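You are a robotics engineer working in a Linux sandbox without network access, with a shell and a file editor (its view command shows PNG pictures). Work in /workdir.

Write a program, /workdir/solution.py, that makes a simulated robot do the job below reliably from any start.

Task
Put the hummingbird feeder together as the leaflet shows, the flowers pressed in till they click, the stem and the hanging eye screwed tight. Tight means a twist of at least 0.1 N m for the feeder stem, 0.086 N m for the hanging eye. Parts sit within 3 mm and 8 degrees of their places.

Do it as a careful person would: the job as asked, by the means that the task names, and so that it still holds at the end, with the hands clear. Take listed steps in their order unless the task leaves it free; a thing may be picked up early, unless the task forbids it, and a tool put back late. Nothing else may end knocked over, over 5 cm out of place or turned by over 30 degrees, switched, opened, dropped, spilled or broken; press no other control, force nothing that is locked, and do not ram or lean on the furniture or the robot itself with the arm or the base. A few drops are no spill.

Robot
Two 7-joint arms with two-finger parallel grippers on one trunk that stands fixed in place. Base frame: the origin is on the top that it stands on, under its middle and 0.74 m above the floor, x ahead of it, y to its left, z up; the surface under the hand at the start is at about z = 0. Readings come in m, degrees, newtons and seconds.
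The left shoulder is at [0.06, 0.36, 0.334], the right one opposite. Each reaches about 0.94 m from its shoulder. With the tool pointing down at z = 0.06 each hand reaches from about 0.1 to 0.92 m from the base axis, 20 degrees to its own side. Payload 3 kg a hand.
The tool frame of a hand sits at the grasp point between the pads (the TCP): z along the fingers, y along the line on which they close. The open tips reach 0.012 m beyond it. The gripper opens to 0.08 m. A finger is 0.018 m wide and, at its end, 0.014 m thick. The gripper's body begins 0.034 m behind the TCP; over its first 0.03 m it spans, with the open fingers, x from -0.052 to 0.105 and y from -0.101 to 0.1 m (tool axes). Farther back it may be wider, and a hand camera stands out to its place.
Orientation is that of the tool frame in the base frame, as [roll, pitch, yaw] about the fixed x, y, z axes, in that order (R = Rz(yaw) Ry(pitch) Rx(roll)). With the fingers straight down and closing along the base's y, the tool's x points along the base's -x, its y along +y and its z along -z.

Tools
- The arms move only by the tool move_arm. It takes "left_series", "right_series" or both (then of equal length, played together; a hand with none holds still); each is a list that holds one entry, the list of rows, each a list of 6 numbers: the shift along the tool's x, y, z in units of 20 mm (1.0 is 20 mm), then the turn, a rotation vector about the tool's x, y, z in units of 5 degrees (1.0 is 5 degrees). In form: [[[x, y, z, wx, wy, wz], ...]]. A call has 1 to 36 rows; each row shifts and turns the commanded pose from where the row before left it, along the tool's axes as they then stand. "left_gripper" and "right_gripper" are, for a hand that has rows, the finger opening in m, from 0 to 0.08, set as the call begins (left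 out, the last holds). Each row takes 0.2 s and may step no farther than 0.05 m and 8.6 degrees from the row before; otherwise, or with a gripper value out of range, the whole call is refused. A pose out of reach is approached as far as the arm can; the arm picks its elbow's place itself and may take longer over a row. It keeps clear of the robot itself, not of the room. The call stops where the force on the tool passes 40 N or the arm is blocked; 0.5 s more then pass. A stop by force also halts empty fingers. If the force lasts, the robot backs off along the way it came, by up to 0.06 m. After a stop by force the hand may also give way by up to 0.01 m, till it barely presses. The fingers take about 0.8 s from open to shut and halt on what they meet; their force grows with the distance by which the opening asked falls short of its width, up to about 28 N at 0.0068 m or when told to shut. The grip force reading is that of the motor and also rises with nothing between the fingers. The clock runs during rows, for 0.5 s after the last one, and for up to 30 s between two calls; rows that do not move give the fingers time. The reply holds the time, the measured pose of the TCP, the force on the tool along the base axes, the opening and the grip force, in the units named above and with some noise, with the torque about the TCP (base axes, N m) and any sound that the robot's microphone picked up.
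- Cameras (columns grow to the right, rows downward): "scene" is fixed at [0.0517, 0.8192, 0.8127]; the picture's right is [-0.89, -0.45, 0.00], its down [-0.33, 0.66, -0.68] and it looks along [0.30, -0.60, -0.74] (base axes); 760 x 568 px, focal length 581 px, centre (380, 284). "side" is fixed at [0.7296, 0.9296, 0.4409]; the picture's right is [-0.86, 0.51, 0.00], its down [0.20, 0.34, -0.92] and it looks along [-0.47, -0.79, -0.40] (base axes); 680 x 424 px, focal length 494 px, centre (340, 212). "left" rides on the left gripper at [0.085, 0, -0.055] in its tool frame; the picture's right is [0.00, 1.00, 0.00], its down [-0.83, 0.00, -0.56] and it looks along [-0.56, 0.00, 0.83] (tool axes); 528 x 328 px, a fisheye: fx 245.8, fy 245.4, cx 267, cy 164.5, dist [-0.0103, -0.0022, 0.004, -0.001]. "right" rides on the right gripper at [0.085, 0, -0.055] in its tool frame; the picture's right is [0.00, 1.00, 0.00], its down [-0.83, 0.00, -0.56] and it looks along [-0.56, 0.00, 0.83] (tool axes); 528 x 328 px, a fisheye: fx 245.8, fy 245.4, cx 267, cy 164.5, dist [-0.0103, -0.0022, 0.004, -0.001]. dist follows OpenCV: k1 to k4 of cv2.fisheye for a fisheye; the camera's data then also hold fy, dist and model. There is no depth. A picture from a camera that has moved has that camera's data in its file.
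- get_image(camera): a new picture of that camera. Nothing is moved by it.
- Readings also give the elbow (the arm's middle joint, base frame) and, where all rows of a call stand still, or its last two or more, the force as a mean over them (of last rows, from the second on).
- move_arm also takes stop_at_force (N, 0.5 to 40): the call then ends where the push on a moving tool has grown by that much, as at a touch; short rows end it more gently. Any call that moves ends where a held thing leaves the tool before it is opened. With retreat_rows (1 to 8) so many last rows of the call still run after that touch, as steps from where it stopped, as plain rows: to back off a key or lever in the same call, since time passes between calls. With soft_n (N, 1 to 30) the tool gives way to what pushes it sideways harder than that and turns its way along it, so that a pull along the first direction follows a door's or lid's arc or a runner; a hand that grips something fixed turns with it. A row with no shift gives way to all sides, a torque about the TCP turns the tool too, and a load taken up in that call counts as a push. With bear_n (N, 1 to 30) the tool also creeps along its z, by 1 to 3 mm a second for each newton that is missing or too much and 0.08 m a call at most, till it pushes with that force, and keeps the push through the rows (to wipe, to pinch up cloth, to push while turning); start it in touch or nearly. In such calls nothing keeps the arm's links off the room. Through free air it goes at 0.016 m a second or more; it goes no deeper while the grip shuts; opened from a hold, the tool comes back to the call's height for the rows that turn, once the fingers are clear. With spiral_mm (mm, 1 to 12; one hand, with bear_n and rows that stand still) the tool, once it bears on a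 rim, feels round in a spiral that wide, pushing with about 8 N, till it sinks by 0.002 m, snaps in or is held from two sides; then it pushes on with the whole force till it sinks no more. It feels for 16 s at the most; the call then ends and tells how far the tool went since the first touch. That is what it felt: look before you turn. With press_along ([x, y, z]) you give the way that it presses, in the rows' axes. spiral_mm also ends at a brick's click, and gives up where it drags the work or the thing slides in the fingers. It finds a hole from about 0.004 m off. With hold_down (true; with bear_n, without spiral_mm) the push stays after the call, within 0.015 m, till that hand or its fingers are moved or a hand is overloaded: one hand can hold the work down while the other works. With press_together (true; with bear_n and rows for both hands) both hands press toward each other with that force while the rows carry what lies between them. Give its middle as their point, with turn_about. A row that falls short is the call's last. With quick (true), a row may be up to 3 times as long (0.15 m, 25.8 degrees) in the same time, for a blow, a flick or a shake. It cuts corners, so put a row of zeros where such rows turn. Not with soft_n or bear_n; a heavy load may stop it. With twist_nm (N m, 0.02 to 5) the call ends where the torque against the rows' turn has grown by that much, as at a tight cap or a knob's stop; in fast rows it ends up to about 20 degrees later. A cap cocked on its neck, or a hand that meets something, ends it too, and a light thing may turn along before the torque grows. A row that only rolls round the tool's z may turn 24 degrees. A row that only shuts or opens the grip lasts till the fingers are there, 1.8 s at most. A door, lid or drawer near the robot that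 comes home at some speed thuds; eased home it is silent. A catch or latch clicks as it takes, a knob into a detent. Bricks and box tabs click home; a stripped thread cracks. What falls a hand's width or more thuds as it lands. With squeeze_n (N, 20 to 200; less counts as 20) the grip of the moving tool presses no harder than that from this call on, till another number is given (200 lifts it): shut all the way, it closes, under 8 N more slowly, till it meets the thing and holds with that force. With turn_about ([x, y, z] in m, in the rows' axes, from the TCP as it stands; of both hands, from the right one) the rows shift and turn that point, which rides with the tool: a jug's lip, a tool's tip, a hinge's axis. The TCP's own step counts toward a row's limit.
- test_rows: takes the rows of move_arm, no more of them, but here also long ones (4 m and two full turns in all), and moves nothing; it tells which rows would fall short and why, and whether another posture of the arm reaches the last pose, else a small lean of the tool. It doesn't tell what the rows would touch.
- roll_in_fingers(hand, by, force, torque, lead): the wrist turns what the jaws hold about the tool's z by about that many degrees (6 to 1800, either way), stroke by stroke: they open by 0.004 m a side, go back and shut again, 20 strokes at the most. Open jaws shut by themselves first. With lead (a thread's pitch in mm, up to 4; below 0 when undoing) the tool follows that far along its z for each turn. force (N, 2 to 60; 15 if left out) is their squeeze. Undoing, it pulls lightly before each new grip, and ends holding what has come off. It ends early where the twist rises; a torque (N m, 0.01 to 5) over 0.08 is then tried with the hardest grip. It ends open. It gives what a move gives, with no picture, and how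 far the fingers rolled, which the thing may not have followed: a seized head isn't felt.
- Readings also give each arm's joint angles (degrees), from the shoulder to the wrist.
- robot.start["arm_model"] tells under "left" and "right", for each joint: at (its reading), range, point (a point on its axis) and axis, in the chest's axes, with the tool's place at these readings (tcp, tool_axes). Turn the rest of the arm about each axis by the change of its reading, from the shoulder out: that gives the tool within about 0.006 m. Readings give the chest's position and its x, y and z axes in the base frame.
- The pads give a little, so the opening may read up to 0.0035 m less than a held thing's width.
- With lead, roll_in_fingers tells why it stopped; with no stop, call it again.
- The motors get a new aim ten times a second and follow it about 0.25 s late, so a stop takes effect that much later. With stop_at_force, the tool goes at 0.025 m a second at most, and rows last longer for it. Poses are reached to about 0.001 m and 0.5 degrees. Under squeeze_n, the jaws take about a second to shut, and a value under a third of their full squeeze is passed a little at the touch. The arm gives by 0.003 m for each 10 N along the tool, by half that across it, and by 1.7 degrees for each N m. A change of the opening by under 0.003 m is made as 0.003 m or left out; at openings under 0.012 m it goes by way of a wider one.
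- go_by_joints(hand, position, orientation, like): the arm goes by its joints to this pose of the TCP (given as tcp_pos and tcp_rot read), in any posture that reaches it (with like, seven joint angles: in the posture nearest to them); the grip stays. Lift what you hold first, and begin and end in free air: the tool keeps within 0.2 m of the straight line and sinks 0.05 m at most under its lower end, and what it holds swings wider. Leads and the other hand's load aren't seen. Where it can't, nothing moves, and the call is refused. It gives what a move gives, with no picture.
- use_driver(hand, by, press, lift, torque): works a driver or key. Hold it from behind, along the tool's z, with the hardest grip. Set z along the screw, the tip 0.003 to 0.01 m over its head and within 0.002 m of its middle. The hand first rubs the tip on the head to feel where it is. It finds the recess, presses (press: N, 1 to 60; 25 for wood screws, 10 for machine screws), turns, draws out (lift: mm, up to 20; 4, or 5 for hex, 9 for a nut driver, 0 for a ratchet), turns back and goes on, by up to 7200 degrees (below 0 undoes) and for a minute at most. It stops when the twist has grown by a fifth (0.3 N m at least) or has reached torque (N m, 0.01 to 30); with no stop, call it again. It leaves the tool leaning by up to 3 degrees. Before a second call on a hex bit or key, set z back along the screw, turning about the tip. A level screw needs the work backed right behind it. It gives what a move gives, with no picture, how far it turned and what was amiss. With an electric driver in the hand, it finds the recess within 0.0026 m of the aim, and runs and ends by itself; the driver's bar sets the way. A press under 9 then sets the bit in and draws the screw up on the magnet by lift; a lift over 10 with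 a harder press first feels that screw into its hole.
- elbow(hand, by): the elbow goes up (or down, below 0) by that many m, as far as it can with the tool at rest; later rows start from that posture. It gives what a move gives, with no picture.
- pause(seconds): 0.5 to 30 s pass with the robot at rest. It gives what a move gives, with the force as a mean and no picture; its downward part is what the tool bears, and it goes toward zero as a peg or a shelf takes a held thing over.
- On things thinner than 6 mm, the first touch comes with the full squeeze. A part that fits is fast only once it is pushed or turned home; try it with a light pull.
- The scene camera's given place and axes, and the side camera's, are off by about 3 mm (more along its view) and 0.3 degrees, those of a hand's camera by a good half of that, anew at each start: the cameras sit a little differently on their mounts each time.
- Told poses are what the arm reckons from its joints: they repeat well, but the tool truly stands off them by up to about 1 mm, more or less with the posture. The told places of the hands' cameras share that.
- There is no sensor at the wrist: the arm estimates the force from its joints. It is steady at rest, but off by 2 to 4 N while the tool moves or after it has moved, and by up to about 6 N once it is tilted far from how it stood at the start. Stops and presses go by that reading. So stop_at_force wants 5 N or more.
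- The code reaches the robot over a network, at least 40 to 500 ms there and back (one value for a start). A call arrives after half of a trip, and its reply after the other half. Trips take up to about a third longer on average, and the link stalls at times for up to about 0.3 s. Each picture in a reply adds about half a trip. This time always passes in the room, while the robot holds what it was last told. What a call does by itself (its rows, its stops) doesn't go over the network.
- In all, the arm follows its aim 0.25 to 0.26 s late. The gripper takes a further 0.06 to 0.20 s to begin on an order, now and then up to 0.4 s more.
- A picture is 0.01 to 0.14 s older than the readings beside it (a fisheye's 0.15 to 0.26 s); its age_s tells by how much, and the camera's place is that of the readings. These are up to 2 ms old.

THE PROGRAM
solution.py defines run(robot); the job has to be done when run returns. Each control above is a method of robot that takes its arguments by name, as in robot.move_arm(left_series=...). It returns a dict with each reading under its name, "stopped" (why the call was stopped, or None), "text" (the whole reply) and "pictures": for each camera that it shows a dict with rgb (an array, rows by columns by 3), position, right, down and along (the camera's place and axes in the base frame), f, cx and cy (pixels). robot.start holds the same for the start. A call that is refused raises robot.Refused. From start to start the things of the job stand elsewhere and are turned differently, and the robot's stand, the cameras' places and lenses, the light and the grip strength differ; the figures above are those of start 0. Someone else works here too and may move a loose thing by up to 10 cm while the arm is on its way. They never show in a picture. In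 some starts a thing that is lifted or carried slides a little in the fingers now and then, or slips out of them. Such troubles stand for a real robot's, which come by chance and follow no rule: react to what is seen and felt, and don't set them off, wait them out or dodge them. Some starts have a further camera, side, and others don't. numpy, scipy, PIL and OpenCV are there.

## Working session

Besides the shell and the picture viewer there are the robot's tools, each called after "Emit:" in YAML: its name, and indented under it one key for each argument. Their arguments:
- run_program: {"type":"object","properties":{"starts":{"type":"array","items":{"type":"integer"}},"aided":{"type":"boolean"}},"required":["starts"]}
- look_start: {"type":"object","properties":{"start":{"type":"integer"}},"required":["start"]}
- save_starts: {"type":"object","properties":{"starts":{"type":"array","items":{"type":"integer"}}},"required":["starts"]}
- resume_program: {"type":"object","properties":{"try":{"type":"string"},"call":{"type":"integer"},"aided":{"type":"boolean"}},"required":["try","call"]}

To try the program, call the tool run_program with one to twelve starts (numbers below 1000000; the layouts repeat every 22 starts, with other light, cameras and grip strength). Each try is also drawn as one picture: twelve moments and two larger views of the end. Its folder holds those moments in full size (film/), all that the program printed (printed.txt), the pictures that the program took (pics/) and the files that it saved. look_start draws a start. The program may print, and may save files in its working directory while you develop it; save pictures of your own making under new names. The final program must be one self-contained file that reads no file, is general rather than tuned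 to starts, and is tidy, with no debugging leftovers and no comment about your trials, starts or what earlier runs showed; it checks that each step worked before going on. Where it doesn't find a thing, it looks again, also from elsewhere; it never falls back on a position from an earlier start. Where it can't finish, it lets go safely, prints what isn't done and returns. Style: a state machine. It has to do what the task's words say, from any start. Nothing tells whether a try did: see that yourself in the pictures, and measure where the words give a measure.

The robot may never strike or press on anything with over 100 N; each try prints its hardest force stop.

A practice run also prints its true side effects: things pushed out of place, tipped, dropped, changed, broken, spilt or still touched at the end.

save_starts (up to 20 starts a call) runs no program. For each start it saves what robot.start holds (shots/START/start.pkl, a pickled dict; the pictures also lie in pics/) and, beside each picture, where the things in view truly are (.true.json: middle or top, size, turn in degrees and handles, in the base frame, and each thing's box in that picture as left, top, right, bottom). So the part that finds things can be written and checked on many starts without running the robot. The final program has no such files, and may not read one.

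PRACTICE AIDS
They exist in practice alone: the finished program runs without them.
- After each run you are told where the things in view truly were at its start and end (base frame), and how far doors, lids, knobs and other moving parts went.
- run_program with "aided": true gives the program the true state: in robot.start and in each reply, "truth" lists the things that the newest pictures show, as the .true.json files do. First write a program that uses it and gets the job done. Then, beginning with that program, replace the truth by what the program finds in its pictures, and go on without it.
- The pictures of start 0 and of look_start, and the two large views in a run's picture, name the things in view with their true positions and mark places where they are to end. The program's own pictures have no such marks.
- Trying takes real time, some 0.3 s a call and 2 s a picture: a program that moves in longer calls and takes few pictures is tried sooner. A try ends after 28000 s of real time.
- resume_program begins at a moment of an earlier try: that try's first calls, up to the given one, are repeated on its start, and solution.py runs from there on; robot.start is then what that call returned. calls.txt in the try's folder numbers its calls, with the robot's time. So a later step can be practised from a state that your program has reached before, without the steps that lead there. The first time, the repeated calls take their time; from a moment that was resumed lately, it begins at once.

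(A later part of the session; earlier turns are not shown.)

```bash
cd /workdir; sed -n 200,400p src/n_choose.py; sed -n 95,160p src/f_plan.py
```

```text
    """The fitting grips that another hand can take on a held part, as (cost, grip, opening)."""
    part, found = load.thing.part, []
    first = inv(load.T)
    loose = round(load.width + 9 * MM, 4)
    holder = hand_shapes(first, load.width) + [
        body for T in way_in(first) for body in hand_shapes(T, loose)]
    for grip in sorted(part.grips, key=lambda grip: grip.cost):
        if grip.fitting and angle(grip.T[:3, 2], first[:3, 2]) > 60 and grip.cost < 0.2:
            grip, opening = grip.backed(1 * MM), openings(grip.width)[1][0]
            gap = shape_gap(carried(way_in(grip.T), hand_skin(opening)), holder).min()
            if gap > 1.0 * MM and shape_gap(carried(grip.T, PALM_BALLS), holder) > -0.01:
                found.append((grip.cost + 100 * max(0.004 - gap, 0), grip, opening))
    return sorted(found, key=lambda option: option[0])


def plan_meeting(rig, step, giver, load):
    """Where both hands meet, and how the other one takes the part so that it can seat it."""
    taker, best, tried = OTHER[giver], None, 0
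    spaces = {hand: rig.own_space(hand, [load.thing]) for hand in HANDS}
    onward = plan_laying if rig.world.stuck else plan_seat
    across = np.array([0.0, 1.0 if giver == "right" else -1.0, 0.0])
    for cost, grip, opening in second_grips(load)[:12]:
        seat = onward(rig, step, taker, Load(load.thing, inv(grip.T), grip.width))
        if seat is None:
            continue
        first, second = inv(load.T)[:3, 2], grip.T[:3, 2]
        pair = frame(grip.T[:3, 3], first - second, first + second + 1e-3 * grip.T[:3, 0])
        for point, swing in product(MEETING_POINTS, range(0, 360, 45)):
            if abs(wrap(swing - 45)) > 45 and angle(first, second) < 140:
                continue
            part_pose = frame(point, across, turn(1, -swing)[:3, :3] @ -UP) @ inv(pair)
            give, take = part_pose @ inv(load.T), part_pose @ grip.T
            giving = rig.reach(spaces[giver], give, [give @ shift(z=-STANDOFF)], load.width,
                               load.body(), least=0.015)
            if giving is None or (best and cost + seat.cost + giving.cost > best.cost):
                continue
            space = rig.space(taker, [load.thing], giving.joints, load.width)
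            taking = rig.reach(space, take @ shift(z=-STANDOFF), [take], opening)
            total = taking and cost + seat.cost + giving.cost + taking.cost
            if taking and (best is None or total < best.cost):
                best = Plan(taker, taking, total, opening, grip=grip, giving=giving)
        tried += 1
        if best and tried > 1:
            break
    return best


def elbow_room(space, xy, radius):
    """How much room is left at these places round a thing of that radius, and a hand above it."""
    rooms = [shape_gap(np.column_stack([xy, np.tile((z, needed), (len(xy), 1))])[:, None],
                       FIXTURES + space.obstacles) for z, needed in ((0.01, radius), (0.12, 0.06))]
    return np.minimum(*rooms)


def plan_laying(rig, step, hand, load):
    """A new place in the open where this hand can lay its load down, and where the other hand
    gets to it too. A large part is laid as it lay before, if that can be done."""
    world, space, shape = rig.world, rig.own_space(hand, [load.thing]), load.thing.part.shape
    xy = np.mgrid[0.2:0.56:0.03, world.ends[0] + 0.12:world.ends[1] - 0.12:0.03].reshape(2, -1).T
    room = elbow_room(space, xy, shape.radius)
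    own, other = (np.linalg.norm(xy - shoulder(h), axis=1) for h in (hand, OTHER[hand]))
    costs = (-30 * room + 4 * np.abs(own - 0.45) + np.linalg.norm(xy - load.thing.centre[:2], axis=1)
             + 8 * np.maximum(other - 0.66, 0) * (not world.stuck)
             + sum(np.linalg.norm(xy - place, axis=1) < 0.05 for place in rig.layings))
    as_taken, opening = load.thing.T @ inv(load.T), openings(load.width)[1][0]
    places = [*np.argsort(costs + 20 * (room < 5 * MM))[:12], *np.argsort(costs)[:60]]
    options = product(places, [T for T in (as_taken, DOWN) if T[2, 2] < -0.3], (0, 90, -90, 180))
    if not load.thing.small:
        options = sorted(options, key=lambda option: option[1] is DOWN)
    for index, attitude, spin in options:
        T = turn(2, heading(xy[index] - shoulder(hand)) + spin - heading(-attitude[:, 0])) @ attitude
        T = moved(T, np.append(xy[index] - apply(T @ load.T, shape.middle)[:2], 0))
        lowest = min(apply(T @ load.T, shape.corners)[:, 2].min(),
                     apply(T, hand_skin(opening)[:, :3])[:, 2].min() - 2 * MM)
        T = moved(T, UP * (1.5 * MM - lowest))
        part = as_balls(apply(T @ load.T, shape.cloud), 4 * MM)
        if min(shape_gap(part, FIXTURES + space.obstacles),
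               space.hand_gap(way_in(T), opening).min()) > 0:
            reach = rig.reach(space, lifted(T), [T, T @ shift(z=-WITHDRAW)], load.width, load.body())
            if reach and reach.cost < 3:
                return Plan(hand, reach, reach.cost, opening, T=T)
    return None


def pushes(space, thing):
    """The straight pushes that take the thing to where there is more room for a hand, and leave
    room behind it, the best first, as (the room gained, the direction, the length)."""
    lengths, radius = np.arange(0, 0.131, 0.01), 0.8 * thing.part.shape.radius
    found = []
    for direction in range(0, 360, 15):
        way = turn(2, direction)[:2, 0]
        if sleeve_gap(thing.centre[:2] - np.outer(lengths[:5], way)) < 5 * MM:
            continue
        xy = thing.centre[:2] + np.outer(lengths, way)
        room = elbow_room(space, xy, radius)
        free = np.logical_and.accumulate(room > min(room[0], 0) - 2 * MM)
        ease = np.minimum.reduce([room + 0.025, xy[:, 0] - 0.06, *(
            np.linalg.norm(xy - shoulder(hand), axis=1) - 0.14 for hand in HANDS)])
        gains = (ease - ease[0] - 0.05 * lengths) * free
        found.append((gains.max(), direction, lengths[np.argmax(gains)]))
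    return sorted((push for push in found if push[0] > 0.01), reverse=True)


def plan_sweep(rig, step, hand, load):
    """How the hand can push the stuck thing into the open with the nut of the stem that it holds.
    The nut's low edge aims a little inside of the thing's middle, so that the thing slides off
    outward if at all. A small thing that lies close behind it is pushed too."""
    thing, best = rig.world.stuck, None
    heap = [other for other in rig.world.loose
            if other.small and np.linalg.norm(other.centre - thing.centre) < 0.05] or [thing]
    space, bodies = rig.own_space(hand, [load.thing, *heap]), [other.body() for other in heap]
    cloud = np.concatenate([apply(T, shape.cloud) for shape, T in bodies]) - thing.centre
    rake = as_balls(thinned(STEM.cloud, 4 * MM), 0)
    outward = turn(2, heading(thing.centre[:2] - shoulder(hand)))
    for gain, direction, length in pushes(rig.own_space(hand, [load.thing, thing]), thing)[:8]:
        way, across = turn(2, direction)[:3, :2].T
        behind = -(cloud[np.abs(cloud @ across) < 0.022] @ way).min()
        nut = (thing.centre - way * (behind + 0.02)) * (1, 1, 0)
        run_up = max(behind - 0.8 * thing.part.shape.radius, 0) + 0.008
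        gain -= 0.015 * rig.failures(hand, pose(nut))
        for share, lean, side, spin in product((1, 0.5, 0), (25, 42), (0, -35, 35, -70, 70), SIDES):
            leaning, sag = outward @ turn(2, side), 13 * MM * np.sin(np.radians(lean))
            cost = 40 * (0.07 - gain) + lean / 45 * (1 + max(leaning[:3, 0] @ way, 0)) + 1 - share
            if best and cost + 0.5 > best.cost:
                continue
            aside = -share * (sag * leaning[:3, 0] + 3 * MM * outward[:3, 0]) @ across
            start = (pose(nut + aside * across + UP * (4 * MM + sag))
                     @ leaning @ turn(1, lean) @ turn(2, spin))
            end = moved(start, way * (run_up + length))
            first, last = start @ inv(load.T), end @ inv(load.T)
            swept = carried(np.array([start, *between(start, end, 0.01)]), rake)
            if (min(space.room_gap(swept).min(), space.room_gap(swept[0], bodies)) < 3 * MM
                    or sleeve_gap(swept).min() < 0
                    or space.hand_gap(between(first, last), round(load.width, 4)).min() < 5 * MM):
                continue
            poses = [lifted(first), first, last]
            reach = rig.reach(space, moved(poses[0], 0.04 * outward[:3, 0]), poses + [lifted(last)],
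                              load.width, load.body())
            if reach and (best is None or cost + reach.cost < best.cost):
                best = Plan(hand, reach, cost + reach.cost, None, poses=poses, nut=pose(nut), way=way,
                            length=length)
    return best


def cramping(xy):
    """By how much these places are too close to the robot for working all round the feeder."""
    lacks = [0.3 - np.linalg.norm(xy - shoulder(hand), axis=-1) for hand in HANDS]
    return np.maximum(np.max([*lacks, 0.22 - np.linalg.norm(xy, axis=-1)], axis=0), 0)


def plan_slide(rig):
    """How a hand can slide the basin by its post, straight to a less cramped place."""
    world, basin = rig.world, Thing((BASINS,), rig.world.basin)
    feeder = [BASIN, *world.seated]
    outline = apply(basin.T, thinned(np.concatenate(
        [BASIN.cloud, *(apply(place, PERCH.cloud) for place in STEPS[0].places)]), 0.01))
    lengths = np.arange(0, 0.121, 0.01)
    ways = turn(2, np.arange(0, 360, 10))[:, None, :3, 0] * lengths[:, None]
    room = shape_gap(as_balls(outline, 0) + np.insert(ways, 3, 0, axis=-1)[:, :, None],
                     FIXTURES + world.obstacles(feeder))
    free = np.logical_and.accumulate(room > min(room[0, 0], 0.02) - 2 * MM, axis=1)
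    lacks = cramping(basin.T[:2, 3] + ways[..., :2])
    gains = (lacks[0, 0] - lacks - 0.4 * lengths) * free
    if gains.max() < 0.01:
        return None
    way, plans = ways.reshape(-1, 3)[np.argmax(gains)], []
    spaces = {hand: rig.own_space(hand, feeder) for hand in HANDS}
    for cost, _, hand, grip in ranked_grips(rig, basin, BASINS.grips)[:16]:
        T, opening = basin.T @ grip.T, openings(grip.width)[0][0]
        ends = [T, moved(T, way), moved(T, way) @ shift(z=-WITHDRAW)]
        reach = spaces[hand].hand_gap(between(*ends[:2]), opening).min() > 3 * MM and rig.reach(
            spaces[hand], T @ shift(z=-STANDOFF), ends)
        if reach:
            plans.append(Plan(hand, reach, cost + reach.cost, opening, grip=grip, way=way))
    return min(plans, key=lambda plan: plan.cost, default=None)


def plan_turning(rig, thing, candidates):
    """The best way to get hold of a part on its thread, with room to turn it some way."""
    spaces = {hand: rig.own_space(hand, [thing]) for hand in HANDS}
    best, tried = None, 0
    for cost, _, hand, grip in ranked_grips(rig, thing, candidates):
        room = as_takeable(spaces[hand], thing, grip)
        T = thing.T @ grip.T
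        way = [T, wound(T, thing.T[:3, 3], 70)]
        reach = room and spaces[hand].hand_gap(between(*way), room[2]).min() > 0 and rig.reach(
            spaces[hand], T @ shift(z=-STANDOFF), way)
        if reach:
            tried += 1
            cost += room[0] + reach.cost + 0.5 * rig.is_parked(hand)
            if best is None or cost < best.cost:
                best = Plan(hand, reach, cost, room[2], grip=grip)
            if tried > 7:
                break
    return best
                      JOINT_RANGE[:, 0] + 10, JOINT_RANGE[:, 1] - 10)
        branch = min(trees[side], key=lambda path: np.linalg.norm(path[-1] - aim))
        aim = branch[-1] + (aim - branch[-1]) * min(1, 40 / np.abs(aim - branch[-1]).max())
        if elbow_is_up(aim) and aim[5] > 0 and free(branch[-1], aim):
            trees[side].append(branch + [aim])
            other = min(trees[1 - side], key=lambda path: np.linalg.norm(path[-1] - aim))
            if free(aim, other[-1]):
                way = (branch + [aim] + other[::-1])[::1 - 2 * side]
    if not way:
        return None
    route, at = [], 0
    while at < len(way) - 1:
        at = next((k for k in range(len(way) - 1, at + 1, -1) if free(way[at], way[k])), at + 1)
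        route.append(way[at])
    return route


def short_legs(hand, start, goal):
    """Cuts a move of the joints into legs on which the tool strays little from a straight line."""
    points = tool_pose(hand, np.linspace(start, goal, 11))[:, :3, 3]
    stray = np.linalg.norm(points - np.linspace(points[0], points[-1], 11), axis=1).max()
    if stray < 0.12 and min(points[0, 2], points[-1, 2]) - points[:, 2].min() < 0.03:
        return [goal]
    middle = (start + goal) / 2
    return short_legs(hand, start, middle) + short_legs(hand, middle, goal)


def viewing_pose(point, distance, yaw, slant):
    """The tool pose whose camera sees the point from that far, on a line that leans from the
    vertical by slant and runs along yaw. The tool stays nearer to upright than that line."""
    off_centre = np.clip(0.5 * (slant - CAMERA_SLANT), -14, 14)
    R = turn(2, yaw) @ turn(1, CAMERA_SLANT + off_centre - slant) @ DOWN
    line = (turn(2, yaw) @ turn(1, -slant))[:3, 2]
    return moved(R, point + distance * line - apply(R, CAMERA_MOUNT[:3, 3]))


def likeness(eye, point, views):
    """A cost for looking at the point from nearly the same side as one of these views does."""
    return sum(0.05 * max(35 - angle(eye - point, view.eye - point), 0) for view in views)


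def find_view(space, now, point, choices, screens, penalty=None, extra_cost=None):
    """A posture from which the camera sees the point past the screens (shape, pose). The choices
    are (distance, slant, cost); penalty rates the camera's place."""
    options = []
    for distance, slant, cost in choices:
        for yaw in range(0, 360, 20):
            T = viewing_pose(point, distance, yaw, slant)
            eye = apply(T, CAMERA_MOUNT[:3, 3])
            options.append((cost + (penalty(eye) if penalty else 0), T, eye))
    best = None
    for cost, T, eye in sorted(options, key=lambda option: option[0]):
        if np.isinf(cost) or (best and cost + 0.3 > best.cost):
            break
        sight = as_balls(np.linspace(eye, point + 0.012 * unit(eye - point), 50), 0.0)
        clear = min(shape_gap(sight, FIXTURES + screens), ball_gap(sight, space.other_arm))
        if clear < 0 or space.room_gap(carried(T, PALM_BALLS)) < TRAVEL_GAP:
            continue
        cost += 60 * max(0.012 - clear, 0)
        reach = find_reach(space, now, T, [], WIDE_OPEN, None, extra_cost, least=0.015)
        if reach and (best is None or reach.cost + cost < best.cost):
            best = Reach(reach.joints, reach.cost + cost)
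    return best
```

```bash
cd /workdir; cat src/d_vision.py | sed -n 1,269p; cat tmp/lib.py; cat tmp/x_drop.py
```

```text
# --------------------------------------------------------------------------------------------
# Pictures, colour cues and the fit of a shape to its contours
# --------------------------------------------------------------------------------------------

def ramp(value, low, high):
    return np.clip((value - low) / (high - low), 0, 1)


def sample(image, uv):
    flat = uv.reshape(-1, uv.shape[-2], 2).astype(np.float32)
    out = cv2.remap(image, flat, None, cv2.INTER_LINEAR, borderMode=cv2.BORDER_REPLICATE)
    return out.reshape(uv.shape[:-1] + image.shape[2:])


class View:
    """A picture, the pose of its camera (x right, y down, z ahead) and what blocks its sight."""

    def __init__(self, picture, camera, blockers=(), balls=np.zeros((0, 4))):
        self.rgb = np.asarray(picture["rgb"], np.float32)
        self.size = np.array(self.rgb.shape[1::-1])
        self.camera = camera
        self.focal = np.array([picture["f"], picture.get("fy", picture["f"])])
        self.centre = np.array([picture["cx"], picture["cy"]])
        self.dist = np.asarray(picture["dist"])
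        self.blockers, self.balls = list(blockers), balls
        self.cues = {}

    @property
    def eye(self):
        return self.camera[:3, 3]

    def bent(self, theta):
        t2, k = np.minimum(theta, 1.6) ** 2, self.dist
        return theta * (1 + t2 * (k[0] + t2 * (k[1] + t2 * (k[2] + t2 * k[3]))))

    def project(self, points):
        p = (points - self.eye) @ self.camera[:3, :3]
        r = np.maximum(np.hypot(p[..., 0], p[..., 1]), 1e-9)
        return self.centre + self.focal * p[..., :2] * (
            self.bent(np.arctan2(r, p[..., 2])) / r)[..., None]

    def rays(self, uv):
        p = (np.asarray(uv, float) - self.centre) / self.focal
        r = np.maximum(np.linalg.norm(p, axis=-1, keepdims=True), 1e-9)
        table = np.linspace(0, 1.5, 600)
        theta = np.interp(r, self.bent(table), table)
        return np.concatenate([p / r * np.sin(theta), np.cos(theta)], -1) @ self.camera[:3, :3].T

    def on_level(self, uv, z):
        rays = self.rays(uv)
        return self.eye + rays * ((z - self.eye[2]) / np.minimum(rays[..., 2:], -1e-3))

    def inside(self, uv, border=3):
        ok = np.all((uv > border) & (uv < self.size - 1 - border), axis=-1)
        return ok & (np.linalg.norm((uv - self.centre) / self.focal, axis=-1) < 1.04)

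    def unblocked(self, points, blockers=()):
        """Which of the points the robot and these (shape, pose) pairs leave in sight."""
        blockers = self.blockers + list(blockers)
        bounds = [(*apply(T, shape.middle), shape.radius) for shape, T in blockers]
        balls = np.concatenate([np.reshape(bounds, (-1, 4)), self.balls])
        rays, centres = points - self.eye, balls[:, :3] - self.eye
        lengths, dots = np.sum(rays ** 2, axis=1), centres @ rays.T
        t = np.clip(dots / lengths, 0, 1)
        clearances = np.sum(centres ** 2, axis=1) - balls[:, 3] ** 2
        met = clearances[:, None] < t * (2 * dots - t * lengths)
        free = ~met[len(blockers):].any(axis=0)
        for (shape, T), near in zip(blockers, met):
            near = near & free
            if near.any():
                free[near] = shape.entry(apply(inv(T), self.eye), rays[near] @ T[:3, :3]) > 1
        return free

    def seen(self, points, blockers=()):
        seen = self.inside(self.project(points))
        seen[seen] = self.unblocked(points[seen], blockers)
        return seen

    def open_to_table(self, blockers=()):
        """A picture that is 1 where the sight down to the table is free, else 0."""
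        grid = np.stack(np.meshgrid(*(np.arange(1, n, 3.0) for n in self.size)), axis=-1)
        free = self.seen(self.on_level(grid.reshape(-1, 2), MM), blockers).reshape(grid.shape[:2])
        free = cv2.erode(free.astype(np.float32), np.ones((3, 3)))
        return cv2.resize(free, tuple(self.size), interpolation=cv2.INTER_NEAREST)

    def shifted(self, by):
        view = copy.copy(self)
        view.camera = moved(self.camera, by)
        return view

    def cue(self, name):
        """How much each pixel looks like this colour, from 0 to 1."""
        if not self.cues:
            self.cues.update(colour_cues(self.rgb))
        return self.cues[name]


def colour_cues(rgb):
    """The colour cast is taken from the wooden top, whose shades lie along warm = amber.
    Colours fade in glare, so less of them counts there."""
    r, g, b = np.moveaxis(np.log(cv2.GaussianBlur(rgb, (0, 0), 0.7) + 10), 2, 0)
    warm, amber = r - g, g - b
    wood = (warm > 0.15) & (warm < 0.6) & (amber > 0.1) & (amber < 0.6) & (g > 3.9)
    cast = np.median((warm - amber)[wood]) if wood.mean() > 0.05 else 0.0
    lean = warm - amber - cast
    level = np.percentile(warm[wood] + amber[wood], 70) / 2 if wood.mean() > 0.05 else 0.32
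    white = max(np.percentile(g, 99.9), 5.47)
    glare = ramp(g, white - 0.25, white - 0.02)
    yellow = (-lean - cast * glare) / (1 - 0.72 * glare)
    not_green = ramp(warm + 0.07 * glare, -0.07, 0.07)
    cues = {
        "red": ramp(lean / (1 - 0.4 * ramp(r, white - 0.18, white)), 0.2, 0.6) * ramp(warm, 0.2, 0.4),
        "yellow": ramp(yellow, 0.2, 0.5) * not_green,
        "brass": np.maximum(ramp(yellow, 0.15, 0.4), ramp(amber - level, 0.12, 0.32)) * not_green,
        "green": ramp(np.clip(level + cast / 2, 0.2, 0.36) - warm, 0.32, 0.55),
        "pale": ramp(level - (np.abs(warm) + np.abs(amber)) / 2, 0.2 * level, 0.6 * level)
        * ramp(g, 3.8, 4.3),
        "wood": ramp(-np.abs(lean), -0.25, -0.15) * ramp(warm + amber, 0.7 * level, 1.2 * level),
        "dark": -1.4 * np.maximum(np.maximum(r, g), b)}
    return {name: image.astype(np.float32) for name, image in cues.items()}


def measure_edges(view, cue, points, outward, reach):
    """Looks across each contour point for the step where the cue ends. Gives the step's offset
    (pixels, outward), its weight (0 where there is none) and the pixels to a metre."""
    uv = view.project(points)
    normal = view.project(points + 1e-4 * outward) - uv
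    scale = np.linalg.norm(normal, axis=1)
    normal /= scale[:, None]
    steps = np.arange(-reach - 2.5, reach + 2.6, 0.5)
    profile = sample(view.cue(cue), uv[:, None] + steps[:, None] * normal[:, None])
    kernel = np.array([1, 1, 1, 1, 0.6, 0, -0.6, -1, -1, -1, -1]) / 4.6
    drop = ndimage.correlate1d(profile, kernel, axis=1)[:, 5:-5]
    steps = steps[5:-5]
    best = np.argmax(np.minimum(drop, 0.9) * np.exp(-0.35 * (steps / reach) ** 2) + 0.05 * drop, 1)
    weight = ramp(drop[np.arange(len(best)), best], 0.15, 0.45)
    offset = steps[best]
    if reach <= 3:
        fine = np.arange(-2.5, 2.6, 0.25)
        for _ in range(2):
            colour = sample(view.rgb, uv[:, None] + (offset[:, None] + fine)[..., None]
                            * normal[:, None])
            change = np.linalg.norm(colour - colour[:, -3:].mean(axis=1, keepdims=True), axis=2)
            change = np.maximum.accumulate(change[:, ::-1], axis=1)
            contrast = np.maximum(change[:, -2], 1e-3)
            share = np.minimum(change / contrast[:, None], 1)
            offset = offset + np.clip(share.sum(axis=1) * 0.25 - 2.625, -1, 1)
        weight = weight * ramp(contrast, 8, 30)
    return offset, weight, scale / 1e-4


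class Fit:
    """A shape, a guess at its pose, and how well the pictures bear it out. The pose is expected
    within sigma of the first guess: mm along, then degrees about, the given axes."""

    def __init__(self, shape, T, sigma=(20, 20, 20, 40, 40, 40), axes=np.eye(3), pivot=None):
        self.shape, self.T, self.guess = shape, T, T
        self.pivot = shape.middle if pivot is None else pivot
        self.stiffness = np.kron(np.eye(2), axes.T) / np.concatenate(
            [np.multiply(sigma[:3], MM), np.radians(sigma[3:])])[:, None]
        self.support, self.supports, self.counts = 0.0, [], []
        self.score, self.purities = -np.inf, []

    def merit(self):
        return self.support * np.sum(self.counts)

    def drift(self):
        return np.concatenate([apply(self.T, self.pivot) - apply(self.guess, self.pivot),
                               rotvec(self.T[:3, :3] @ self.guess[:3, :3].T)])

    def advance(self, step):
        pivot = apply(self.T, self.pivot)
        self.T = pose(pivot) @ nudge(step) @ pose(-pivot) @ self.T


def contour_rows(shape, T, view, blockers, reach):
    """Every visible contour point as a row: the point, its outward direction, the offset, weight
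    and scale of its edge, and whether it belongs to a hole."""
    rows = [np.zeros((0, 10))]
    for cue, points, outward in shape.contours(apply(inv(T), view.eye)):
        points, outward = apply(T, points), outward @ T[:3, :3].T
        seen = view.seen(points, blockers)
        if seen.any():
            points, outward = points[seen], outward[seen]
            rows.append(np.column_stack([points, outward,
                                         *measure_edges(view, cue, points, outward, reach),
                                         np.full(len(points), cue == "dark")]))
    return np.concatenate(rows)


def refine(fits, views, blockers=(), reaches=(7, 7, 5, 3, 3, 2, 2), slack=0.5):
    """Moves the poses till their contours lie on the edges in the pictures. The poses hold for
    the first view; the other cameras may be about slack mm off where they are thought to be.
    Blur may widen all outlines, and all holes, by a part of a pixel; that is estimated too."""
    first_view = 8 * len(fits)
    offsets = np.zeros((len(views), 3))
    stiffness = block_diag(*(block_diag(fit.stiffness, np.eye(2) / 0.3) for fit in fits),
                           np.eye(3) / 1e-6, np.eye(3 * len(views) - 3) / (slack * MM))
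    prior = stiffness.T @ stiffness
    for reach in reaches:
        blocks = []
        for f, fit in enumerate(fits):
            others = list(blockers) + [(other.shape, other.T) for other in fits if other is not fit]
            for v, view in enumerate(views):
                rows = contour_rows(fit.shape, fit.T, view.shifted(offsets[v]), others, reach)
                push, hole = rows[:, 3:6] * rows[:, 8:9], rows[:, 9:]
                J = np.zeros((len(rows), len(prior)))
                J[:, 8 * f:8 * f + 8] = np.hstack(
                    [push, np.cross(rows[:, :3] - apply(fit.T, fit.pivot), push), hole, 1 - hole])
                J[:, first_view + 3 * v:first_view + 3 * v + 3] = -push
                blocks.append(np.hstack([J, rows[:, 6:8], np.tile((f, v), (len(rows), 1))]))
        rows = np.concatenate(blocks)
        J, (offset, weight, of_fit, of_view) = rows[:, :-4], rows[:, -4:].T
        away = np.concatenate([*(np.append(fit.drift(), (0, 0)) for fit in fits), offsets.ravel()])
        step = np.zeros(len(prior))
        for _ in range(4):
            w = weight / (1 + ((offset - J @ step) / (0.25 * reach)) ** 2) / (0.4 * reach) ** 2
            step = np.linalg.solve(J.T @ (J * w[:, None]) + prior, J.T @ (w * offset) - prior @ away)
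        offsets += step[first_view:].reshape(-1, 3)
        good = (weight > 0.3) & (np.abs(offset - J @ step) < 1.0)
        for f, fit in enumerate(fits):
            fit.advance(step[8 * f:8 * f + 6])
            own = [(of_fit == f) & (of_view == v) for v in range(len(views))]
            fit.counts = np.array([good[rows].sum() for rows in own])
            fit.supports = fit.counts / (np.sum(own, axis=1) + 3)
            fit.support = fit.counts.sum() / (np.sum(own) + 3)
    return fits[0]


# --------------------------------------------------------------------------------------------
# The fingers in their own camera: they tell where that camera sits on its mount
# --------------------------------------------------------------------------------------------

CAMERA_SLANT = 34.25
CAMERA_MOUNT = shift(0.085, 0, -0.055) @ turn(1, -CAMERA_SLANT) @ turn(2, 90)
PAD_NEAR, PAD_FAR, PAD_BACK, PAD_TIP, PAD_THICK = 10.95, -8.05, -5.72, 7.88, 8.0


class Pads:
    """The edges of the dark finger pads that stand out in the hand's own picture."""

    middle = np.zeros(3)

    def __init__(self, opening):
        inner = opening / MM / 2
        outer = inner + PAD_THICK
        front = loop_edges([(PAD_NEAR, outer, PAD_BACK), (PAD_NEAR, outer, PAD_TIP),
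                            (PAD_NEAR, inner + 1, PAD_TIP)], (1, 0, 0), closed=False)
        back = loop_edges([(PAD_FAR, inner + 1, PAD_BACK), (PAD_FAR, outer, PAD_BACK),
                           (PAD_NEAR, outer, PAD_BACK)], (0, 0, -1), closed=False)
        edges = np.concatenate([front, back])
        self.edges = np.concatenate([edges, edges * (1, -1, 1)])

    def contours(self, eye):
        p, t, side, _ = np.moveaxis(self.edges, 1, 0)
        out = unit(np.cross(t, p - eye))
        return [("dark", p, out * np.sign(np.sum(out * side, axis=1))[:, None])]


def calibrate_camera(picture, opening):
    """The camera's pose in the tool frame, from a picture of the fingers."""
    view, pads = View(picture, CAMERA_MOUNT), Pads(opening)
    fits = [Fit(pads, np.eye(4), (2, 2, 2, 0.15, 0.15, 0.15)) for _ in range(9)]
    for fit, (up, across) in zip(fits, product((-3, 0, 3), repeat=2)):
        fit.T = pose(apply(CAMERA_MOUNT, np.array([across, up, 0]) * MM) - CAMERA_MOUNT[:3, 3])
        refine([fit], [view])
    return inv(max(fits, key=lambda fit: fit.support).T) @ CAMERA_MOUNT
import glob,pickle,time,sys,json
for _f in sorted(glob.glob('/workdir/src/[a-y]_*.py')): exec(compile(open(_f).read(),_f,'exec'))
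from PIL import Image
np.set_printoptions(precision=3,suppress=True,linewidth=200)
def save(rows,name='/workdir/tmp/v.png'):
    R=[]
    for r in rows:
        h=max(i.shape[0] for i in r); R.append(np.hstack([np.pad(i,((0,h-i.shape[0]),(0,2),(0,0))) for i in r]))
    w=max(r.shape[1] for r in R)
    Image.fromarray(np.vstack([np.pad(r,((0,2),(0,w-r.shape[1]),(0,0))) for r in R])).save(name)
def grid(ims,cols,name='/workdir/tmp/v.png'): save([ims[i:i+cols] for i in range(0,len(ims),cols)],name)
def overlay(view,shape,T,size=300,half=None,blockers=(),text='',cue=None):
    rows=contour_rows(shape,T,view,blockers,2)
    c=view.project(apply(T,shape.middle))
    uv=view.project(rows[:,:3])
    if half is None: half=max(np.abs(uv-c).max()+6,12) if len(uv) else 60
    s=size/(2*half); M=np.array([[s,0,size/2-s*c[0]],[0,s,size/2-s*c[1]]])
    src=(255*(view.rgb/255)**0.8) if cue is None else np.dstack([view.cue(cue)*255]*3)
    im=cv2.warpAffine(src.astype(np.uint8),M,(size,size),flags=cv2.INTER_CUBIC)
    for p,r in zip(uv,rows):
        q=(M@[*p,1]*16).round().astype(int)
        cv2.circle(im,tuple(q),14,(0,255,0) if r[7]>0.3 and abs(r[6])<1 else (0,80,255),-1,cv2.LINE_AA,4)
    cv2.putText(im,text,(2,12),0,0.42,(255,255,255),1)
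    return im
def start(n): return pickle.load(open(f'/workdir/shots/{n}/start.pkl','rb'))
def data(name): 
    D=pickle.load(open(f'/workdir/runs/{name}/shots.pkl','rb')); return D

def mkview(s):
    h=s['hand'];o=HANDS[h=='left'];T=s['pose'][h]
    bl=[(PALM_BODY,T)]+[(FINGER_SHADOW,T@F) for F in finger_poses(s['gap'][h])]+hand_shapes(s['pose'][o],s['gap'][o])+FIXTURES
    return View(s['pic'],T@s['mount'],bl,np.concatenate([robot_balls(k,s['q'][k],0.08)[0] for k in HANDS]))
exec(open('/workdir/tmp/z_dev.py').read())
def events(name):
    f=open(f'/workdir/runs/{name}/events.pkl','rb'); E=[]
    try:
        while True: E.append(pickle.load(f))
    except EOFError: return E
def state(name,n,tag='state'):
    return loads(next(b for k,t,b in events(name) if k==n and tag in t and t.startswith('state')))
def showfits(name,calls,size=220,cols=6):
    ims=[]
    for k,t,b in events(name):
        if t=='fit' and k in calls:
            fits,views,bl=loads(b)
            for f in fits:
                for v in views[:2]: ims.append(overlay(v,f.shape,f.T,size,blockers=list(bl)+[(o.shape,o.T) for o in fits if o is not f],text=str(k)))
    grid(ims,cols)
exec(open('/workdir/tmp/fake.py').read())
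def survey_views(name):
    """the views of the first survey, rebuilt from the saved pictures"""
    E=events(name); return loads(next(b for k,t,b in E if t=='survey'))
def pic_view(name,file,job):
    def cam(f):
        j=json.load(open(f'/workdir/runs/{name}/pics/{f}.json')); return j,pose(j['position'],np.array([j['right'],j['down'],j['along']]).T)
    h=file.split('_')[1]; first=state(name,0); j0,C0=cam('000_'+h); j,C=cam(file)
    T=C@inv(C0)@first.arms.tool(h); T=pose(T[:3,3],Rotation.from_matrix(T[:3,:3]).as_matrix())
    j['rgb']=np.array(Image.open(f'/workdir/runs/{name}/pics/{file}.png').convert('RGB'))
    return View(j,T@job.arms.mount[h],[(PALM_BODY,T),*FIXTURES,*((FINGER_SHADOW,T@F) for F in finger_poses(0.08))])
def hand_pics(name): return [f[:-4] for f in sorted(os.listdir(f'/workdir/runs/{name}/pics')) if f.endswith(('left.png','right.png')) and not f.startswith('000')]


# ---- dev: let parts fall on the way, to test the recovery
_ODDS = {"feeder cover": 0.9, "rain guard": 0.9, "ant moat": 0.5, "bead": 0.4, "feeder stem": 0.3, "hanging eye": 0.2, "perch": 0.08, "feeding flower": 0.08}
_swing = Rig.swing
def _swing2(self, hand, joints):
    load = self.load[hand]
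    if load and DEV.get("robot") is not None:
        rng = DEV.setdefault("rng", np.random.default_rng(int(abs(DEV["robot"].start["pictures"]["scene"]["position"][0]) * 1e6)))
        name, done = load.thing.part.name, DEV.setdefault("dropped", [])
        if not hasattr(load, "doomed"):
            load.doomed = name not in done and rng.random() < _ODDS[name]
        if load.doomed and rng.random() < 0.75:
            now = self.arms.joints(hand)
            if self.arms.swing(hand, now + rng.uniform(0.15, 1.0) * (np.asarray(joints) - now)):
                done.append(name); T = self.arms.tool(hand) @ load.T
                log("DROP", name, T[:3, 3].round(3), "tilt %.0f" % angle(T[:3, 2], UP))
                self.arms.grip(hand, WIDE_OPEN); self.arms.pause(1.0); self.arms.shut(hand)
                if DEV["robot"].start.get("truth"):
                    keep_ = self.arms.reply, self.arms.resting
                    self.arms.call('get_image', camera='scene'); self.arms.reply, self.arms.resting = keep_
                    log("LANDED", [(t['centre'], t['tilt']) for t in DEV['truth'] if t['name'] == name])
                self.check_hold(hand)
    return _swing(self, hand, joints)
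Rig.swing = _swing2
```

```bash
cd /workdir; cat src/e_room.py; cat tmp/z_dev.py; cat tmp/build.sh; cat tmp/fake.py; cat tmp/t73.py
```

```text
# --------------------------------------------------------------------------------------------
# The room: what stands where, and how much space the robot has
# --------------------------------------------------------------------------------------------

WIDE_OPEN = 0.08
HORIZON = 0.05

FOOT = Shape("pale", [Solid([(x, s * y, z) for s in (-1, 1) for x, y, z in (
    (72, 30, 0), (50, 62, 0), (0, 85, 0), (-110, 97, 0), (-155, 70, 0), (-155, 70, 15),
    (-110, 97, 15), (-110, 60, 85), (72, 25, 60), (40, 60, 60), (0, 75, 60), (55, 22, 142),
    (22, 55, 142), (-22, 55, 142), (-55, 22, 142))])], spacing=50)
MAST = Shape("dark", [lathe([(52, 0), (52, 48)], 12), box((-90, 55), (-35, 35), (48, 105)),
                      Solid(np.concatenate([circle(20, 100, 8), circle(20, 900, 8, (-148, 0))]))],
             spacing=50)
FIXTURES = [(MAST, np.eye(4)), *((FOOT, shift(SHOULDER[0], y)) for y in (-0.36, 0.36))]

# Balls (x, y, z, radius in mm) that cover each link of the right arm, in the link's frame.
LINK_BALLS = [
    [(0, 0, -170, 60), (0, 0, -120, 62), (0, -30, -55, 62), (0, -70, 0, 62), (0, -20, 0, 62)],
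    [(0, 0, 30, 62), (0, 0, 70, 62), (0, -60, 30, 60), (0, -120, 0, 62), (0, -170, 0, 62)],
    [(0, 0, -100, 62), (20, 10, -50, 58), (82, 60, 0, 56), (82, 20, 0, 56)],
    [(0, 0, 20, 56), (0, 0, 60, 56), (-45, 30, 30, 56), (-82, 60, 0, 58), (-82, 100, 0, 60)],
    [(0, 0, -220, 60), (0, 50, -180, 50), (0, 80, -140, 36), (0, 85, -105, 36), (0, 88, -65, 38),
     (0, 72, 0, 58), (0, 45, 0, 58)],
    [(0, 0, 0, 52), (45, 0, 0, 50), (88, 30, 0, 52), (88, -10, 0, 50)],
    [(0, 0, 70, 50), (0, 58, 82, 32), (0, -58, 82, 32)]]
BALL_LINK = np.repeat(np.arange(7), [len(balls) for balls in LINK_BALLS])
ARM_BALLS = {"right": np.concatenate(LINK_BALLS) * MM}
ARM_BALLS["left"] = ARM_BALLS["right"] @ MIRROR

PALM_BODY = Shape("pale", [Solid([(s * x, t * y, z) for s in (-1, 1) for t in (-1, 1) for x, y, z in
                                  ((20, 98, -34), (23, 102, -40), (31, 102, -100))])], spacing=50)
PALM = Shape("pale", [
    *PALM_BODY.solids, box((-54, -25), (-17, 17), (-82, -44)), box((75, 112), (-17, 17), (-85, -47)),
    Solid([(x, y, z) for y in (-8, 8) for x, z in ((28, -98), (28, -80), (80, -78), (80, -60))]),
    lathe([(45, -150), (45, -100)], 12)], spacing=9)
PALM_BALLS = np.array([*((0, y, -54, 28) for y in range(-80, 81, 20)),
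                       *((0, y, -78, 36) for y in range(-72, 73, 24)),
                       (-38, 0, -63, 28), (93, 0, -66, 30), (52, 0, -80, 17)]) * MM
FINGER = Shape("dark", [
    box((-9, 9), (0, 14), (-7, 12)),
    Solid([(x, y, z) for x in (-10, 10) for y, z in ((3, -7), (16, -7), (3, -34), (27, -34))])],
    spacing=3.5)
FINGER_SHADOW = Shape("dark", [Solid([(x, y, z) for x in (-11, 12) for y, z in (
    (-0.3, -36), (-0.3, 12.5), (15, 12.5), (29, -36))])], spacing=50)
FINGER_BALLS = np.array([(0, 7, 2, 14), (0, 13, -20, 18)]) * MM

# The robot itself keeps these balls of a hand this far from the axes of its shoulders.
GUARDED_BALLS = np.array([(0, -74, -52, 34), (0, 74, -52, 34), (86, 0, -71, 29), (0, 0, -64, 58),
                          (0, -24, -2, 22), (0, 24, -2, 22)]) * MM
SHOULDER_BERTH = 0.102
# What a hand holds meets the arm this far from those axes, although there is nothing to be seen.
SLEEVE = 0.1


def finger_poses(opening):
    return [turn(2, a) @ shift(y=opening / 2) for a in (0, 180)]


def hand_shapes(T, opening):
    return [(PALM, T), *((FINGER, T @ F) for F in finger_poses(opening))]


def as_balls(points, radius):
    return np.column_stack([points, np.full(len(points), radius)])


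def carried(T, balls):
    """The balls where this pose, or each of a stack of poses, puts them."""
    centres = apply(T, balls[:, :3])
    return np.concatenate([centres, np.broadcast_to(balls[:, 3:], centres.shape[:-1] + (1,))], -1)


@lru_cache
def hand_skin(opening):
    """Points all over the hand; those of the palm carry a margin."""
    return np.concatenate([as_balls(PALM.cloud, 3 * MM),
                           *(as_balls(apply(F, FINGER.cloud), 0) for F in finger_poses(opening))])


def robot_balls(hand, joints, opening, load=None):
    """The balls of the arm, and those of the hand with its load (shape, pose in the tool)."""
    frames = link_frames(hand, joints)
    arm = [carried(frames[..., link, :, :], ARM_BALLS[hand][BALL_LINK == link])
           for link in range(7)]
    balls = [PALM_BALLS, *(carried(F, FINGER_BALLS) for F in finger_poses(opening))]
    if load:
        balls.append(as_balls(apply(load[1], thinned(load[0].cloud, 0.02)), 8 * MM))
    return np.concatenate(arm, axis=-2), carried(frames[..., 7, :, :], np.concatenate(balls))


def ball_gap(a, b):
    """The least gap between two sets of balls."""
    square_sum = (np.sum(a[..., :3] ** 2, axis=-1)[..., :, None]
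                  + np.sum(b[..., :3] ** 2, axis=-1)[..., None, :])
    apart = np.sqrt(np.maximum(square_sum - 2 * a[..., :3] @ np.swapaxes(b[..., :3], -1, -2), 0))
    return (apart - a[..., :, None, 3] - b[..., None, :, 3]).min(axis=(-1, -2))


def shape_gap(balls, obstacles):
    """The least gap between the balls and any of the (shape, pose) pairs, up to the horizon."""
    centres, radii = balls[..., :3].reshape(-1, 3), balls[..., 3].reshape(-1)
    gap = np.full(len(radii), HORIZON)
    low, high = centres.min(axis=0), centres.max(axis=0)
    reach = HORIZON + radii.max()
    for shape, T in obstacles:
        corners = apply(T, shape.corners)
        start, end = corners.min(axis=0) - reach, corners.max(axis=0) + reach
        if (start < high).all() and (end > low).all():
            near = np.flatnonzero(((centres > start) & (centres < end)).all(axis=1))
            if len(near):
                gap[near] = np.minimum(
                    gap[near], shape.distance(apply(inv(T), centres[near])) - radii[near])
    return gap.reshape(balls.shape[:-1]).min(axis=-1)


def shoulder_gap(T):
    """How much nearer to a shoulder's axis the robot would let the tool come."""
    x, y, z, radius = np.moveaxis(carried(T, GUARDED_BALLS), -1, 0)
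    offsets = [x - SHOULDER[0], np.abs(y) + SHOULDER[1], np.maximum(z - 0.25, 0)]
    return (np.linalg.norm(offsets, axis=0) - radius).min(axis=-1) - SHOULDER_BERTH


def sleeve_gap(balls):
    """How much nearer to a shoulder's axis the middles of these balls can come."""
    return np.hypot(balls[..., 0] - SHOULDER[0],
                    np.abs(balls[..., 1]) + SHOULDER[1]).min(axis=-1) - SLEEVE


class Space:
    """The obstacles that one arm has to keep clear of."""

    def __init__(self, hand, obstacles, wall, other_arm, other_hand):
        self.hand, self.obstacles, self.wall = hand, list(obstacles), wall
        self.other_arm, self.other_hand = other_arm, list(other_hand)

    def room_gap(self, balls, more=()):
        level = np.minimum(balls[..., 2], self.wall - balls[..., 0]) - balls[..., 3]
        return np.minimum(level.min(axis=-1),
                          shape_gap(balls, FIXTURES + self.obstacles + self.other_hand + list(more)))

    def hand_gap(self, poses, opening, more=()):
        """The space round the hand itself, to about a millimetre."""
        return self.room_gap(carried(np.asarray(poses), hand_skin(opening)), more)

    def arm_gap(self, joints, opening, load=None, whole=True):
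        """The space round the arm, roughly; unless whole, the hand may come close to things."""
        arm, hand = robot_balls(self.hand, joints, opening, load)
        moving, forearm = arm[..., BALL_LINK >= 2, :], arm[..., BALL_LINK >= 4, :]
        both = np.concatenate([moving, hand], axis=-2)
        gaps = [self.room_gap(both) if whole else self.room_gap(moving) - 0.01,
                ball_gap(both, self.other_arm) - 0.01,
                ball_gap(hand, arm[..., BALL_LINK <= 4, :]),
                ball_gap(forearm, arm[..., BALL_LINK <= 1, :]) + 0.008,
                shoulder_gap(tool_pose(self.hand, joints)) + 0.004]
        if load:
            gaps.append(sleeve_gap(hand[..., len(PALM_BALLS) + 2 * len(FINGER_BALLS):, :]) + 0.004)
        return np.min(gaps, axis=0)

    def crowding(self, joints):
        """A cost for postures that bring the arm near the other one."""
        arm, hand = robot_balls(self.hand, joints, WIDE_OPEN)
        return 12 * np.maximum(0.12 - ball_gap(np.concatenate([arm, hand], axis=-2),
                                               self.other_arm), 0)


# ---- dev harness
import pickle, time, io, base64, zlib, traceback, os
np.set_printoptions(precision=2, suppress=True, linewidth=200)
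NAMED = {k: v for k, v in list(globals().items()) if isinstance(v, (Shape, Part))}
for _p in (PERCHES, FLOWERS, COVERS, STEMS, GUARDS, BEADS, MOATS, EYES):
    NAMED.update({f"{_p.name}#{i}": g for i, g in enumerate(_p.grips)})
for _k, _t in (("stemthread", STEM_THREAD), ("eyethread", EYE_THREAD)):
    NAMED.update({f"{_k}#{i}": g for i, g in enumerate(_t.running + _t.firm)})
NAMED.update({f"step{i}": s for i, s in enumerate(STEPS)}); NAMED.update({f"state{s.name}": s for s in State})
CLASSES = {k: v for k, v in list(globals().items()) if isinstance(v, type) and v.__module__ == Job.__module__}
NAMED.update(CLASSES)
IDS = {id(v): k for k, v in NAMED.items()}
class _P(pickle.Pickler):
    def persistent_id(self, o):
        if DEV.get("robot") is not None and o is DEV["robot"]: return "robot"
        if id(o) in IDS: return IDS[id(o)]
        if isinstance(o, View): return ("view", dict(o.__dict__, rgb=o.rgb.astype(np.uint8), cues={}))
        if isinstance(o, dict) and "pictures" in o and o["pictures"]: return ("dict", {k: v for k, v in o.items() if k != "pictures"})
class _U(pickle.Unpickler):
    def persistent_load(self, k):
        if k == "robot": return DEV.get("robot")
        if isinstance(k, tuple):
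            if k[0] == "dict": return k[1]
            v = View.__new__(View); v.__dict__.update(k[1]); v.rgb = v.rgb.astype(np.float32); return v
        return NAMED[k]
def dumps(o): f = io.BytesIO(); _P(f).dump(o); return f.getvalue()
def loads(b): return _U(io.BytesIO(b)).load()
DEV = dict(n=0, t=0, job=None)
def log(*a):
    if DEV.get("robot") is None: return print(*a)
    with open("log.txt", "a") as f: print(f"[{DEV['n']} {DEV['t']:.0f}s]", *a, file=f)
def keep(tag, o):
    if DEV.get("robot") is None: return
    with open("events.pkl", "ab") as f: pickle.dump((DEV["n"], tag, dumps(o)), f)
_call = Arms.call
def _logged(self, control, **kw):
    try: r = _call(self, control, **kw)
    except Setback as e:
        log("REFUSED", e, kw.get("hand"), self.joints(kw["hand"]) if "hand" in kw else "", np.round(kw.get("like", 0))); raise
    DEV["n"] += 1; DEV["t"] = r.get("t", DEV["t"])
    if r.get("truth"): DEV["truth"] = r["truth"]
    if control == "test_rows" and "fall short" in r["text"]: log("TEST", r["text"][:200])
    if control not in ("get_image", "test_rows"):
        h = kw.get("hand") or next((x for x in HANDS if x + "_series" in kw), None)
        opts = {k: (round(v, 4) if isinstance(v, float) else v) for k, v in kw.items() if k not in ("hand", "position", "orientation", "like") and "series" not in k}
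        extra = {k: v for k, v in r.items() if k not in ("t", "text", "pictures", "truth", "stopped") and "joints allow" not in k and not any(k.endswith(e) for e in ("tcp_pos", "tcp_rot", "ft_force", "wrist_torque", "finger_gap", "gripper_force", "joint angles", "elbow", "mean force")) and not k.startswith("chest")}
        with open("moves.txt", "a") as f:
            print(DEV["n"], control, h or "", opts, *((np.array(r[h + "_tcp_pos"]) * 1000, "F", np.array(r[h + "_ft_force"]), "M", np.array(r[h + "_wrist_torque"]), "gap %.1f" % (r[h + "_finger_gap"] * 1000), r[h + "_gripper_force"]) if h else ()), (r["stopped"] or "")[:70], extra or "", file=f)
        with open("texts.txt", "a") as f: print(DEV["n"], r.get("text"), file=f)
    return r
Arms.call = _logged
_refine = refine
def refine(fits, views, blockers=(), *a, **k):
    r = _refine(fits, views, blockers, *a, **k)
    job = DEV["job"]
    if job and job.state.name in ("ALIGN", "CHECK", "FETCH", "HAND_OVER", "INSERT", "START_THREAD", "SCREW", "RELEASE", "RAKE", "TIGHTEN", "CHECK_SCREW") and fits[0].stiffness[0, 0] != 1 / (8 * MM):
        log("  fit", *(f"| {IDS.get(id(f.shape))} d{f.drift()[:3] * 1000} r{np.degrees(f.drift()[3:])} sup{f.supports} n{f.counts}" for f in fits))
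        keep("fit", (fits, views, blockers))
    return r
def _wrap(name):
    inner = getattr(Job, name)
    def method(self):
        keep("state " + name, self); c = time.process_time()
        try:
            nxt = inner(self)
        except Exception as e:
            DEV.setdefault("setbacks", []).append(f"{DEV['n']} {name}: {e}")
            log(name.upper(), "SETBACK", e, "" if isinstance(e, Setback) else traceback.format_exc()); raise
        log(name.upper(), "->", nxt.name, (self.thing.part.name, self.thing.centre.round(3), "tilt %.0f" % angle(self.thing.T[:3, 2], UP)) if name == "inspect" and self.thing else (self.hand if name == "fetch" else ""), "cpu %.0f" % (time.process_time() - c))
        return nxt
    setattr(Job, name, method)
def instrument():
    for s in State:
        if hasattr(Job, s.name.lower()): _wrap(s.name.lower())
_survey = World.survey
def _survey2(self, views, *a, **k):
    keep("survey", views); r = _survey(self, views, *a, **k)
    log("  survey", [(t.part.name[-6:], *(t.centre[:2] * 1000).round().astype(int).tolist()) for t in self.loose]); return r
World.survey = _survey2
SNAP = None
def run(robot):
    DEV["robot"] = robot; instrument()
    if SNAP:
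        DEV["n"] = SNAP[0]; job = loads(zlib.decompress(base64.b64decode(SNAP[1]))); job.arms.readings.update(robot.start)
    else:
        job = Job(robot)
    DEV["job"] = job
    try:
        job.run()
    except Exception:
        log(traceback.format_exc()); print(traceback.format_exc()[-400:])
    keep("state end", job)
    print("seated", len(job.world.seated), "t %.0f" % DEV["t"], "cpu %.0f" % time.process_time(), [x[:70] for x in DEV.get("setbacks", [])[:5]], len(DEV.get("setbacks", [])))

_play = Arms.play
def _play2(self, hand, poses, opening=None, **o):
    ok = _play(self, hand, poses, opening, **o)
    if ok and DEV.get("robot") is not None:
        D = self.tool(hand) @ inv(poses[-1])
        with open("moves.txt", "a") as f: print("      off aim", (self.tool(hand)[:3, 3] - poses[-1][:3, 3]) * 1000, np.degrees(rotvec(D[:3, :3])), file=f)
    return ok
Arms.play = _play2


def _yaws(self, tag):
    if not (DEV.get("robot") is not None and DEV["robot"].start.get("truth")): return
    keep_ = self.arms.reply, self.arms.resting
    self.arms.call('get_image', camera='scene'); self.arms.reply, self.arms.resting = keep_
    y = {t['name'].split()[-1]: (t['yaw'], t['centre']) for t in DEV['truth'] if t['name'] in ('feeder basin', 'feeder stem', 'hanging eye')}
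    s = ['TRUE', tag]
    if 'basin' in y: s += ['basin %.1f' % y['basin'][0], 'off', (np.array(y['basin'][1][:2]) - self.world.basin[:2, 3]) * 1000, 'dyaw %.1f' % wrap(y['basin'][0] - heading(self.world.basin[:, 0]), 90)]
    if 'stem' in y and 'basin' in y: s += ['stem-basin %.1f z %.4f' % (wrap(y['stem'][0] - y['basin'][0]), y['stem'][1][2])]
    if 'eye' in y and 'stem' in y and self.step.part is EYES: s += ['eye-stem %.1f z %.4f' % (wrap(y['eye'][0] - y['stem'][0]), y['eye'][1][2])]
    log(*s)
_stroke = Job.stroke
def _stroke2(self, axis, degrees, push, **o):
    if self.state is State.START_THREAD: _yaws(self, 'engage')
    r = _stroke(self, axis, degrees, push, **o)
    _yaws(self, 'stroke %.0f/%.0f grip %.0f' % (r, degrees, self.arms.readings[self.hand + '_gripper_force'])); return r
Job.stroke = _stroke2
#!/bin/bash
# usage: build.sh [extra files] -> solution.py ; SNAP="try call" embeds the state saved at that call
cd /workdir; cat src/[a-y]_*.py "$@" > solution.py
if [ -n "$SNAP" ]; then python - $SNAP >> solution.py <<'PY'
import sys,pickle,zlib,base64
f=open(f'/workdir/runs/{sys.argv[1]}/events.pkl','rb'); got=None
try:
    while True:
        n,tag,b=pickle.load(f)
        if n==int(sys.argv[2]) and tag.startswith('state') and (len(sys.argv)<4 or sys.argv[3] in tag) and got is None: got=(tag,b)
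except EOFError: pass
print('SNAP =',(int(sys.argv[2]),base64.b64encode(zlib.compress(got[1])).decode())); print(got[0],file=sys.stderr)
PY
fi
python -m py_compile solution.py && wc -l solution.py
class Fake:
    """kinematics-only stand-in for the robot"""
    class Refused(Exception): pass
    def __init__(s,readings):
        s.q={h:np.array(readings[h+'_joint angles'],float) for h in HANDS}; s.gap={h:readings[h+'_finger_gap'] for h in HANDS}; s.t=0; s.pic=start(0)['pictures']; s.width={h:0 for h in HANDS}
    def reply(s,**k):
        r=dict(t=s.t,stopped=None,text='',pictures={},**k)
        for h in HANDS:
            T=tool_pose(h,s.q[h]); r.update({h+'_tcp_pos':T[:3,3].tolist(),h+'_tcp_rot':roll_pitch_yaw(T),h+'_ft_force':[0,0,0],h+'_wrist_torque':[0,0,0],h+'_finger_gap':s.gap[h],h+'_gripper_force':0,h+'_joint angles':s.q[h].tolist()})
        return r
    def pause(s,seconds): s.t+=seconds; return s.reply()
    def get_image(s,camera): return dict(pictures=s.pic)
    def go_by_joints(s,hand,position,orientation,like): s.t+=0.8+np.abs(s.q[hand]-like).max()/40; s.q[hand]=np.array(like); return s.reply()
    def move_arm(s,**k):
        for h in HANDS:
            if h+'_series' in k:
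                T=tool_pose(h,s.q[h]); P=[]; rows=k[h+'_series'][0]; assert len(rows)<=36
                for r in rows:
                    r=np.array(r); T=T@nudge(np.r_[r[:3]*0.02,np.radians(r[3:]*5)]); P.append(T)
                tr=follow(h,s.q[h],P); s.t+=0.5+0.2*len(rows)
                if tr is None: print('FAKE: cannot follow',h,s.q[h].round())
                else: s.q[h]=tr[-1]
                if h+'_gripper' in k: s.gap[h]=max(k[h+'_gripper'],s.width[h])
        return s.reply()
def faked(job):
    job.arms.robot=Fake(job.arms.readings); Arms.call=_call; return job
exec(open('tmp/lib.py').read())
ims=[]
for name,n,p in (('046_start400',187,(0.34,0.2,0.02)),('046_start401',1300,(0.39,0.135,0.03)),('046_start404',400,(0.27,0,0.02)),('046_start409',880,(0.25,0.02,0.05))):
    views=loads(next(b for k,t,b in events(name) if t=='survey' and k>=n))
    for v in nearest_views(views,np.array(p),3):
        c=v.project(np.array(p)); half=0.15*246/np.linalg.norm(v.eye-p); size=330
        s=size/(2*half); M=np.array([[s,0,size/2-s*c[0]],[0,s,size/2-s*c[1]]])
        ims.append(cv2.warpAffine(v.rgb.astype(np.uint8),M,(size,size),flags=cv2.INTER_CUBIC))
grid(ims,6)
```

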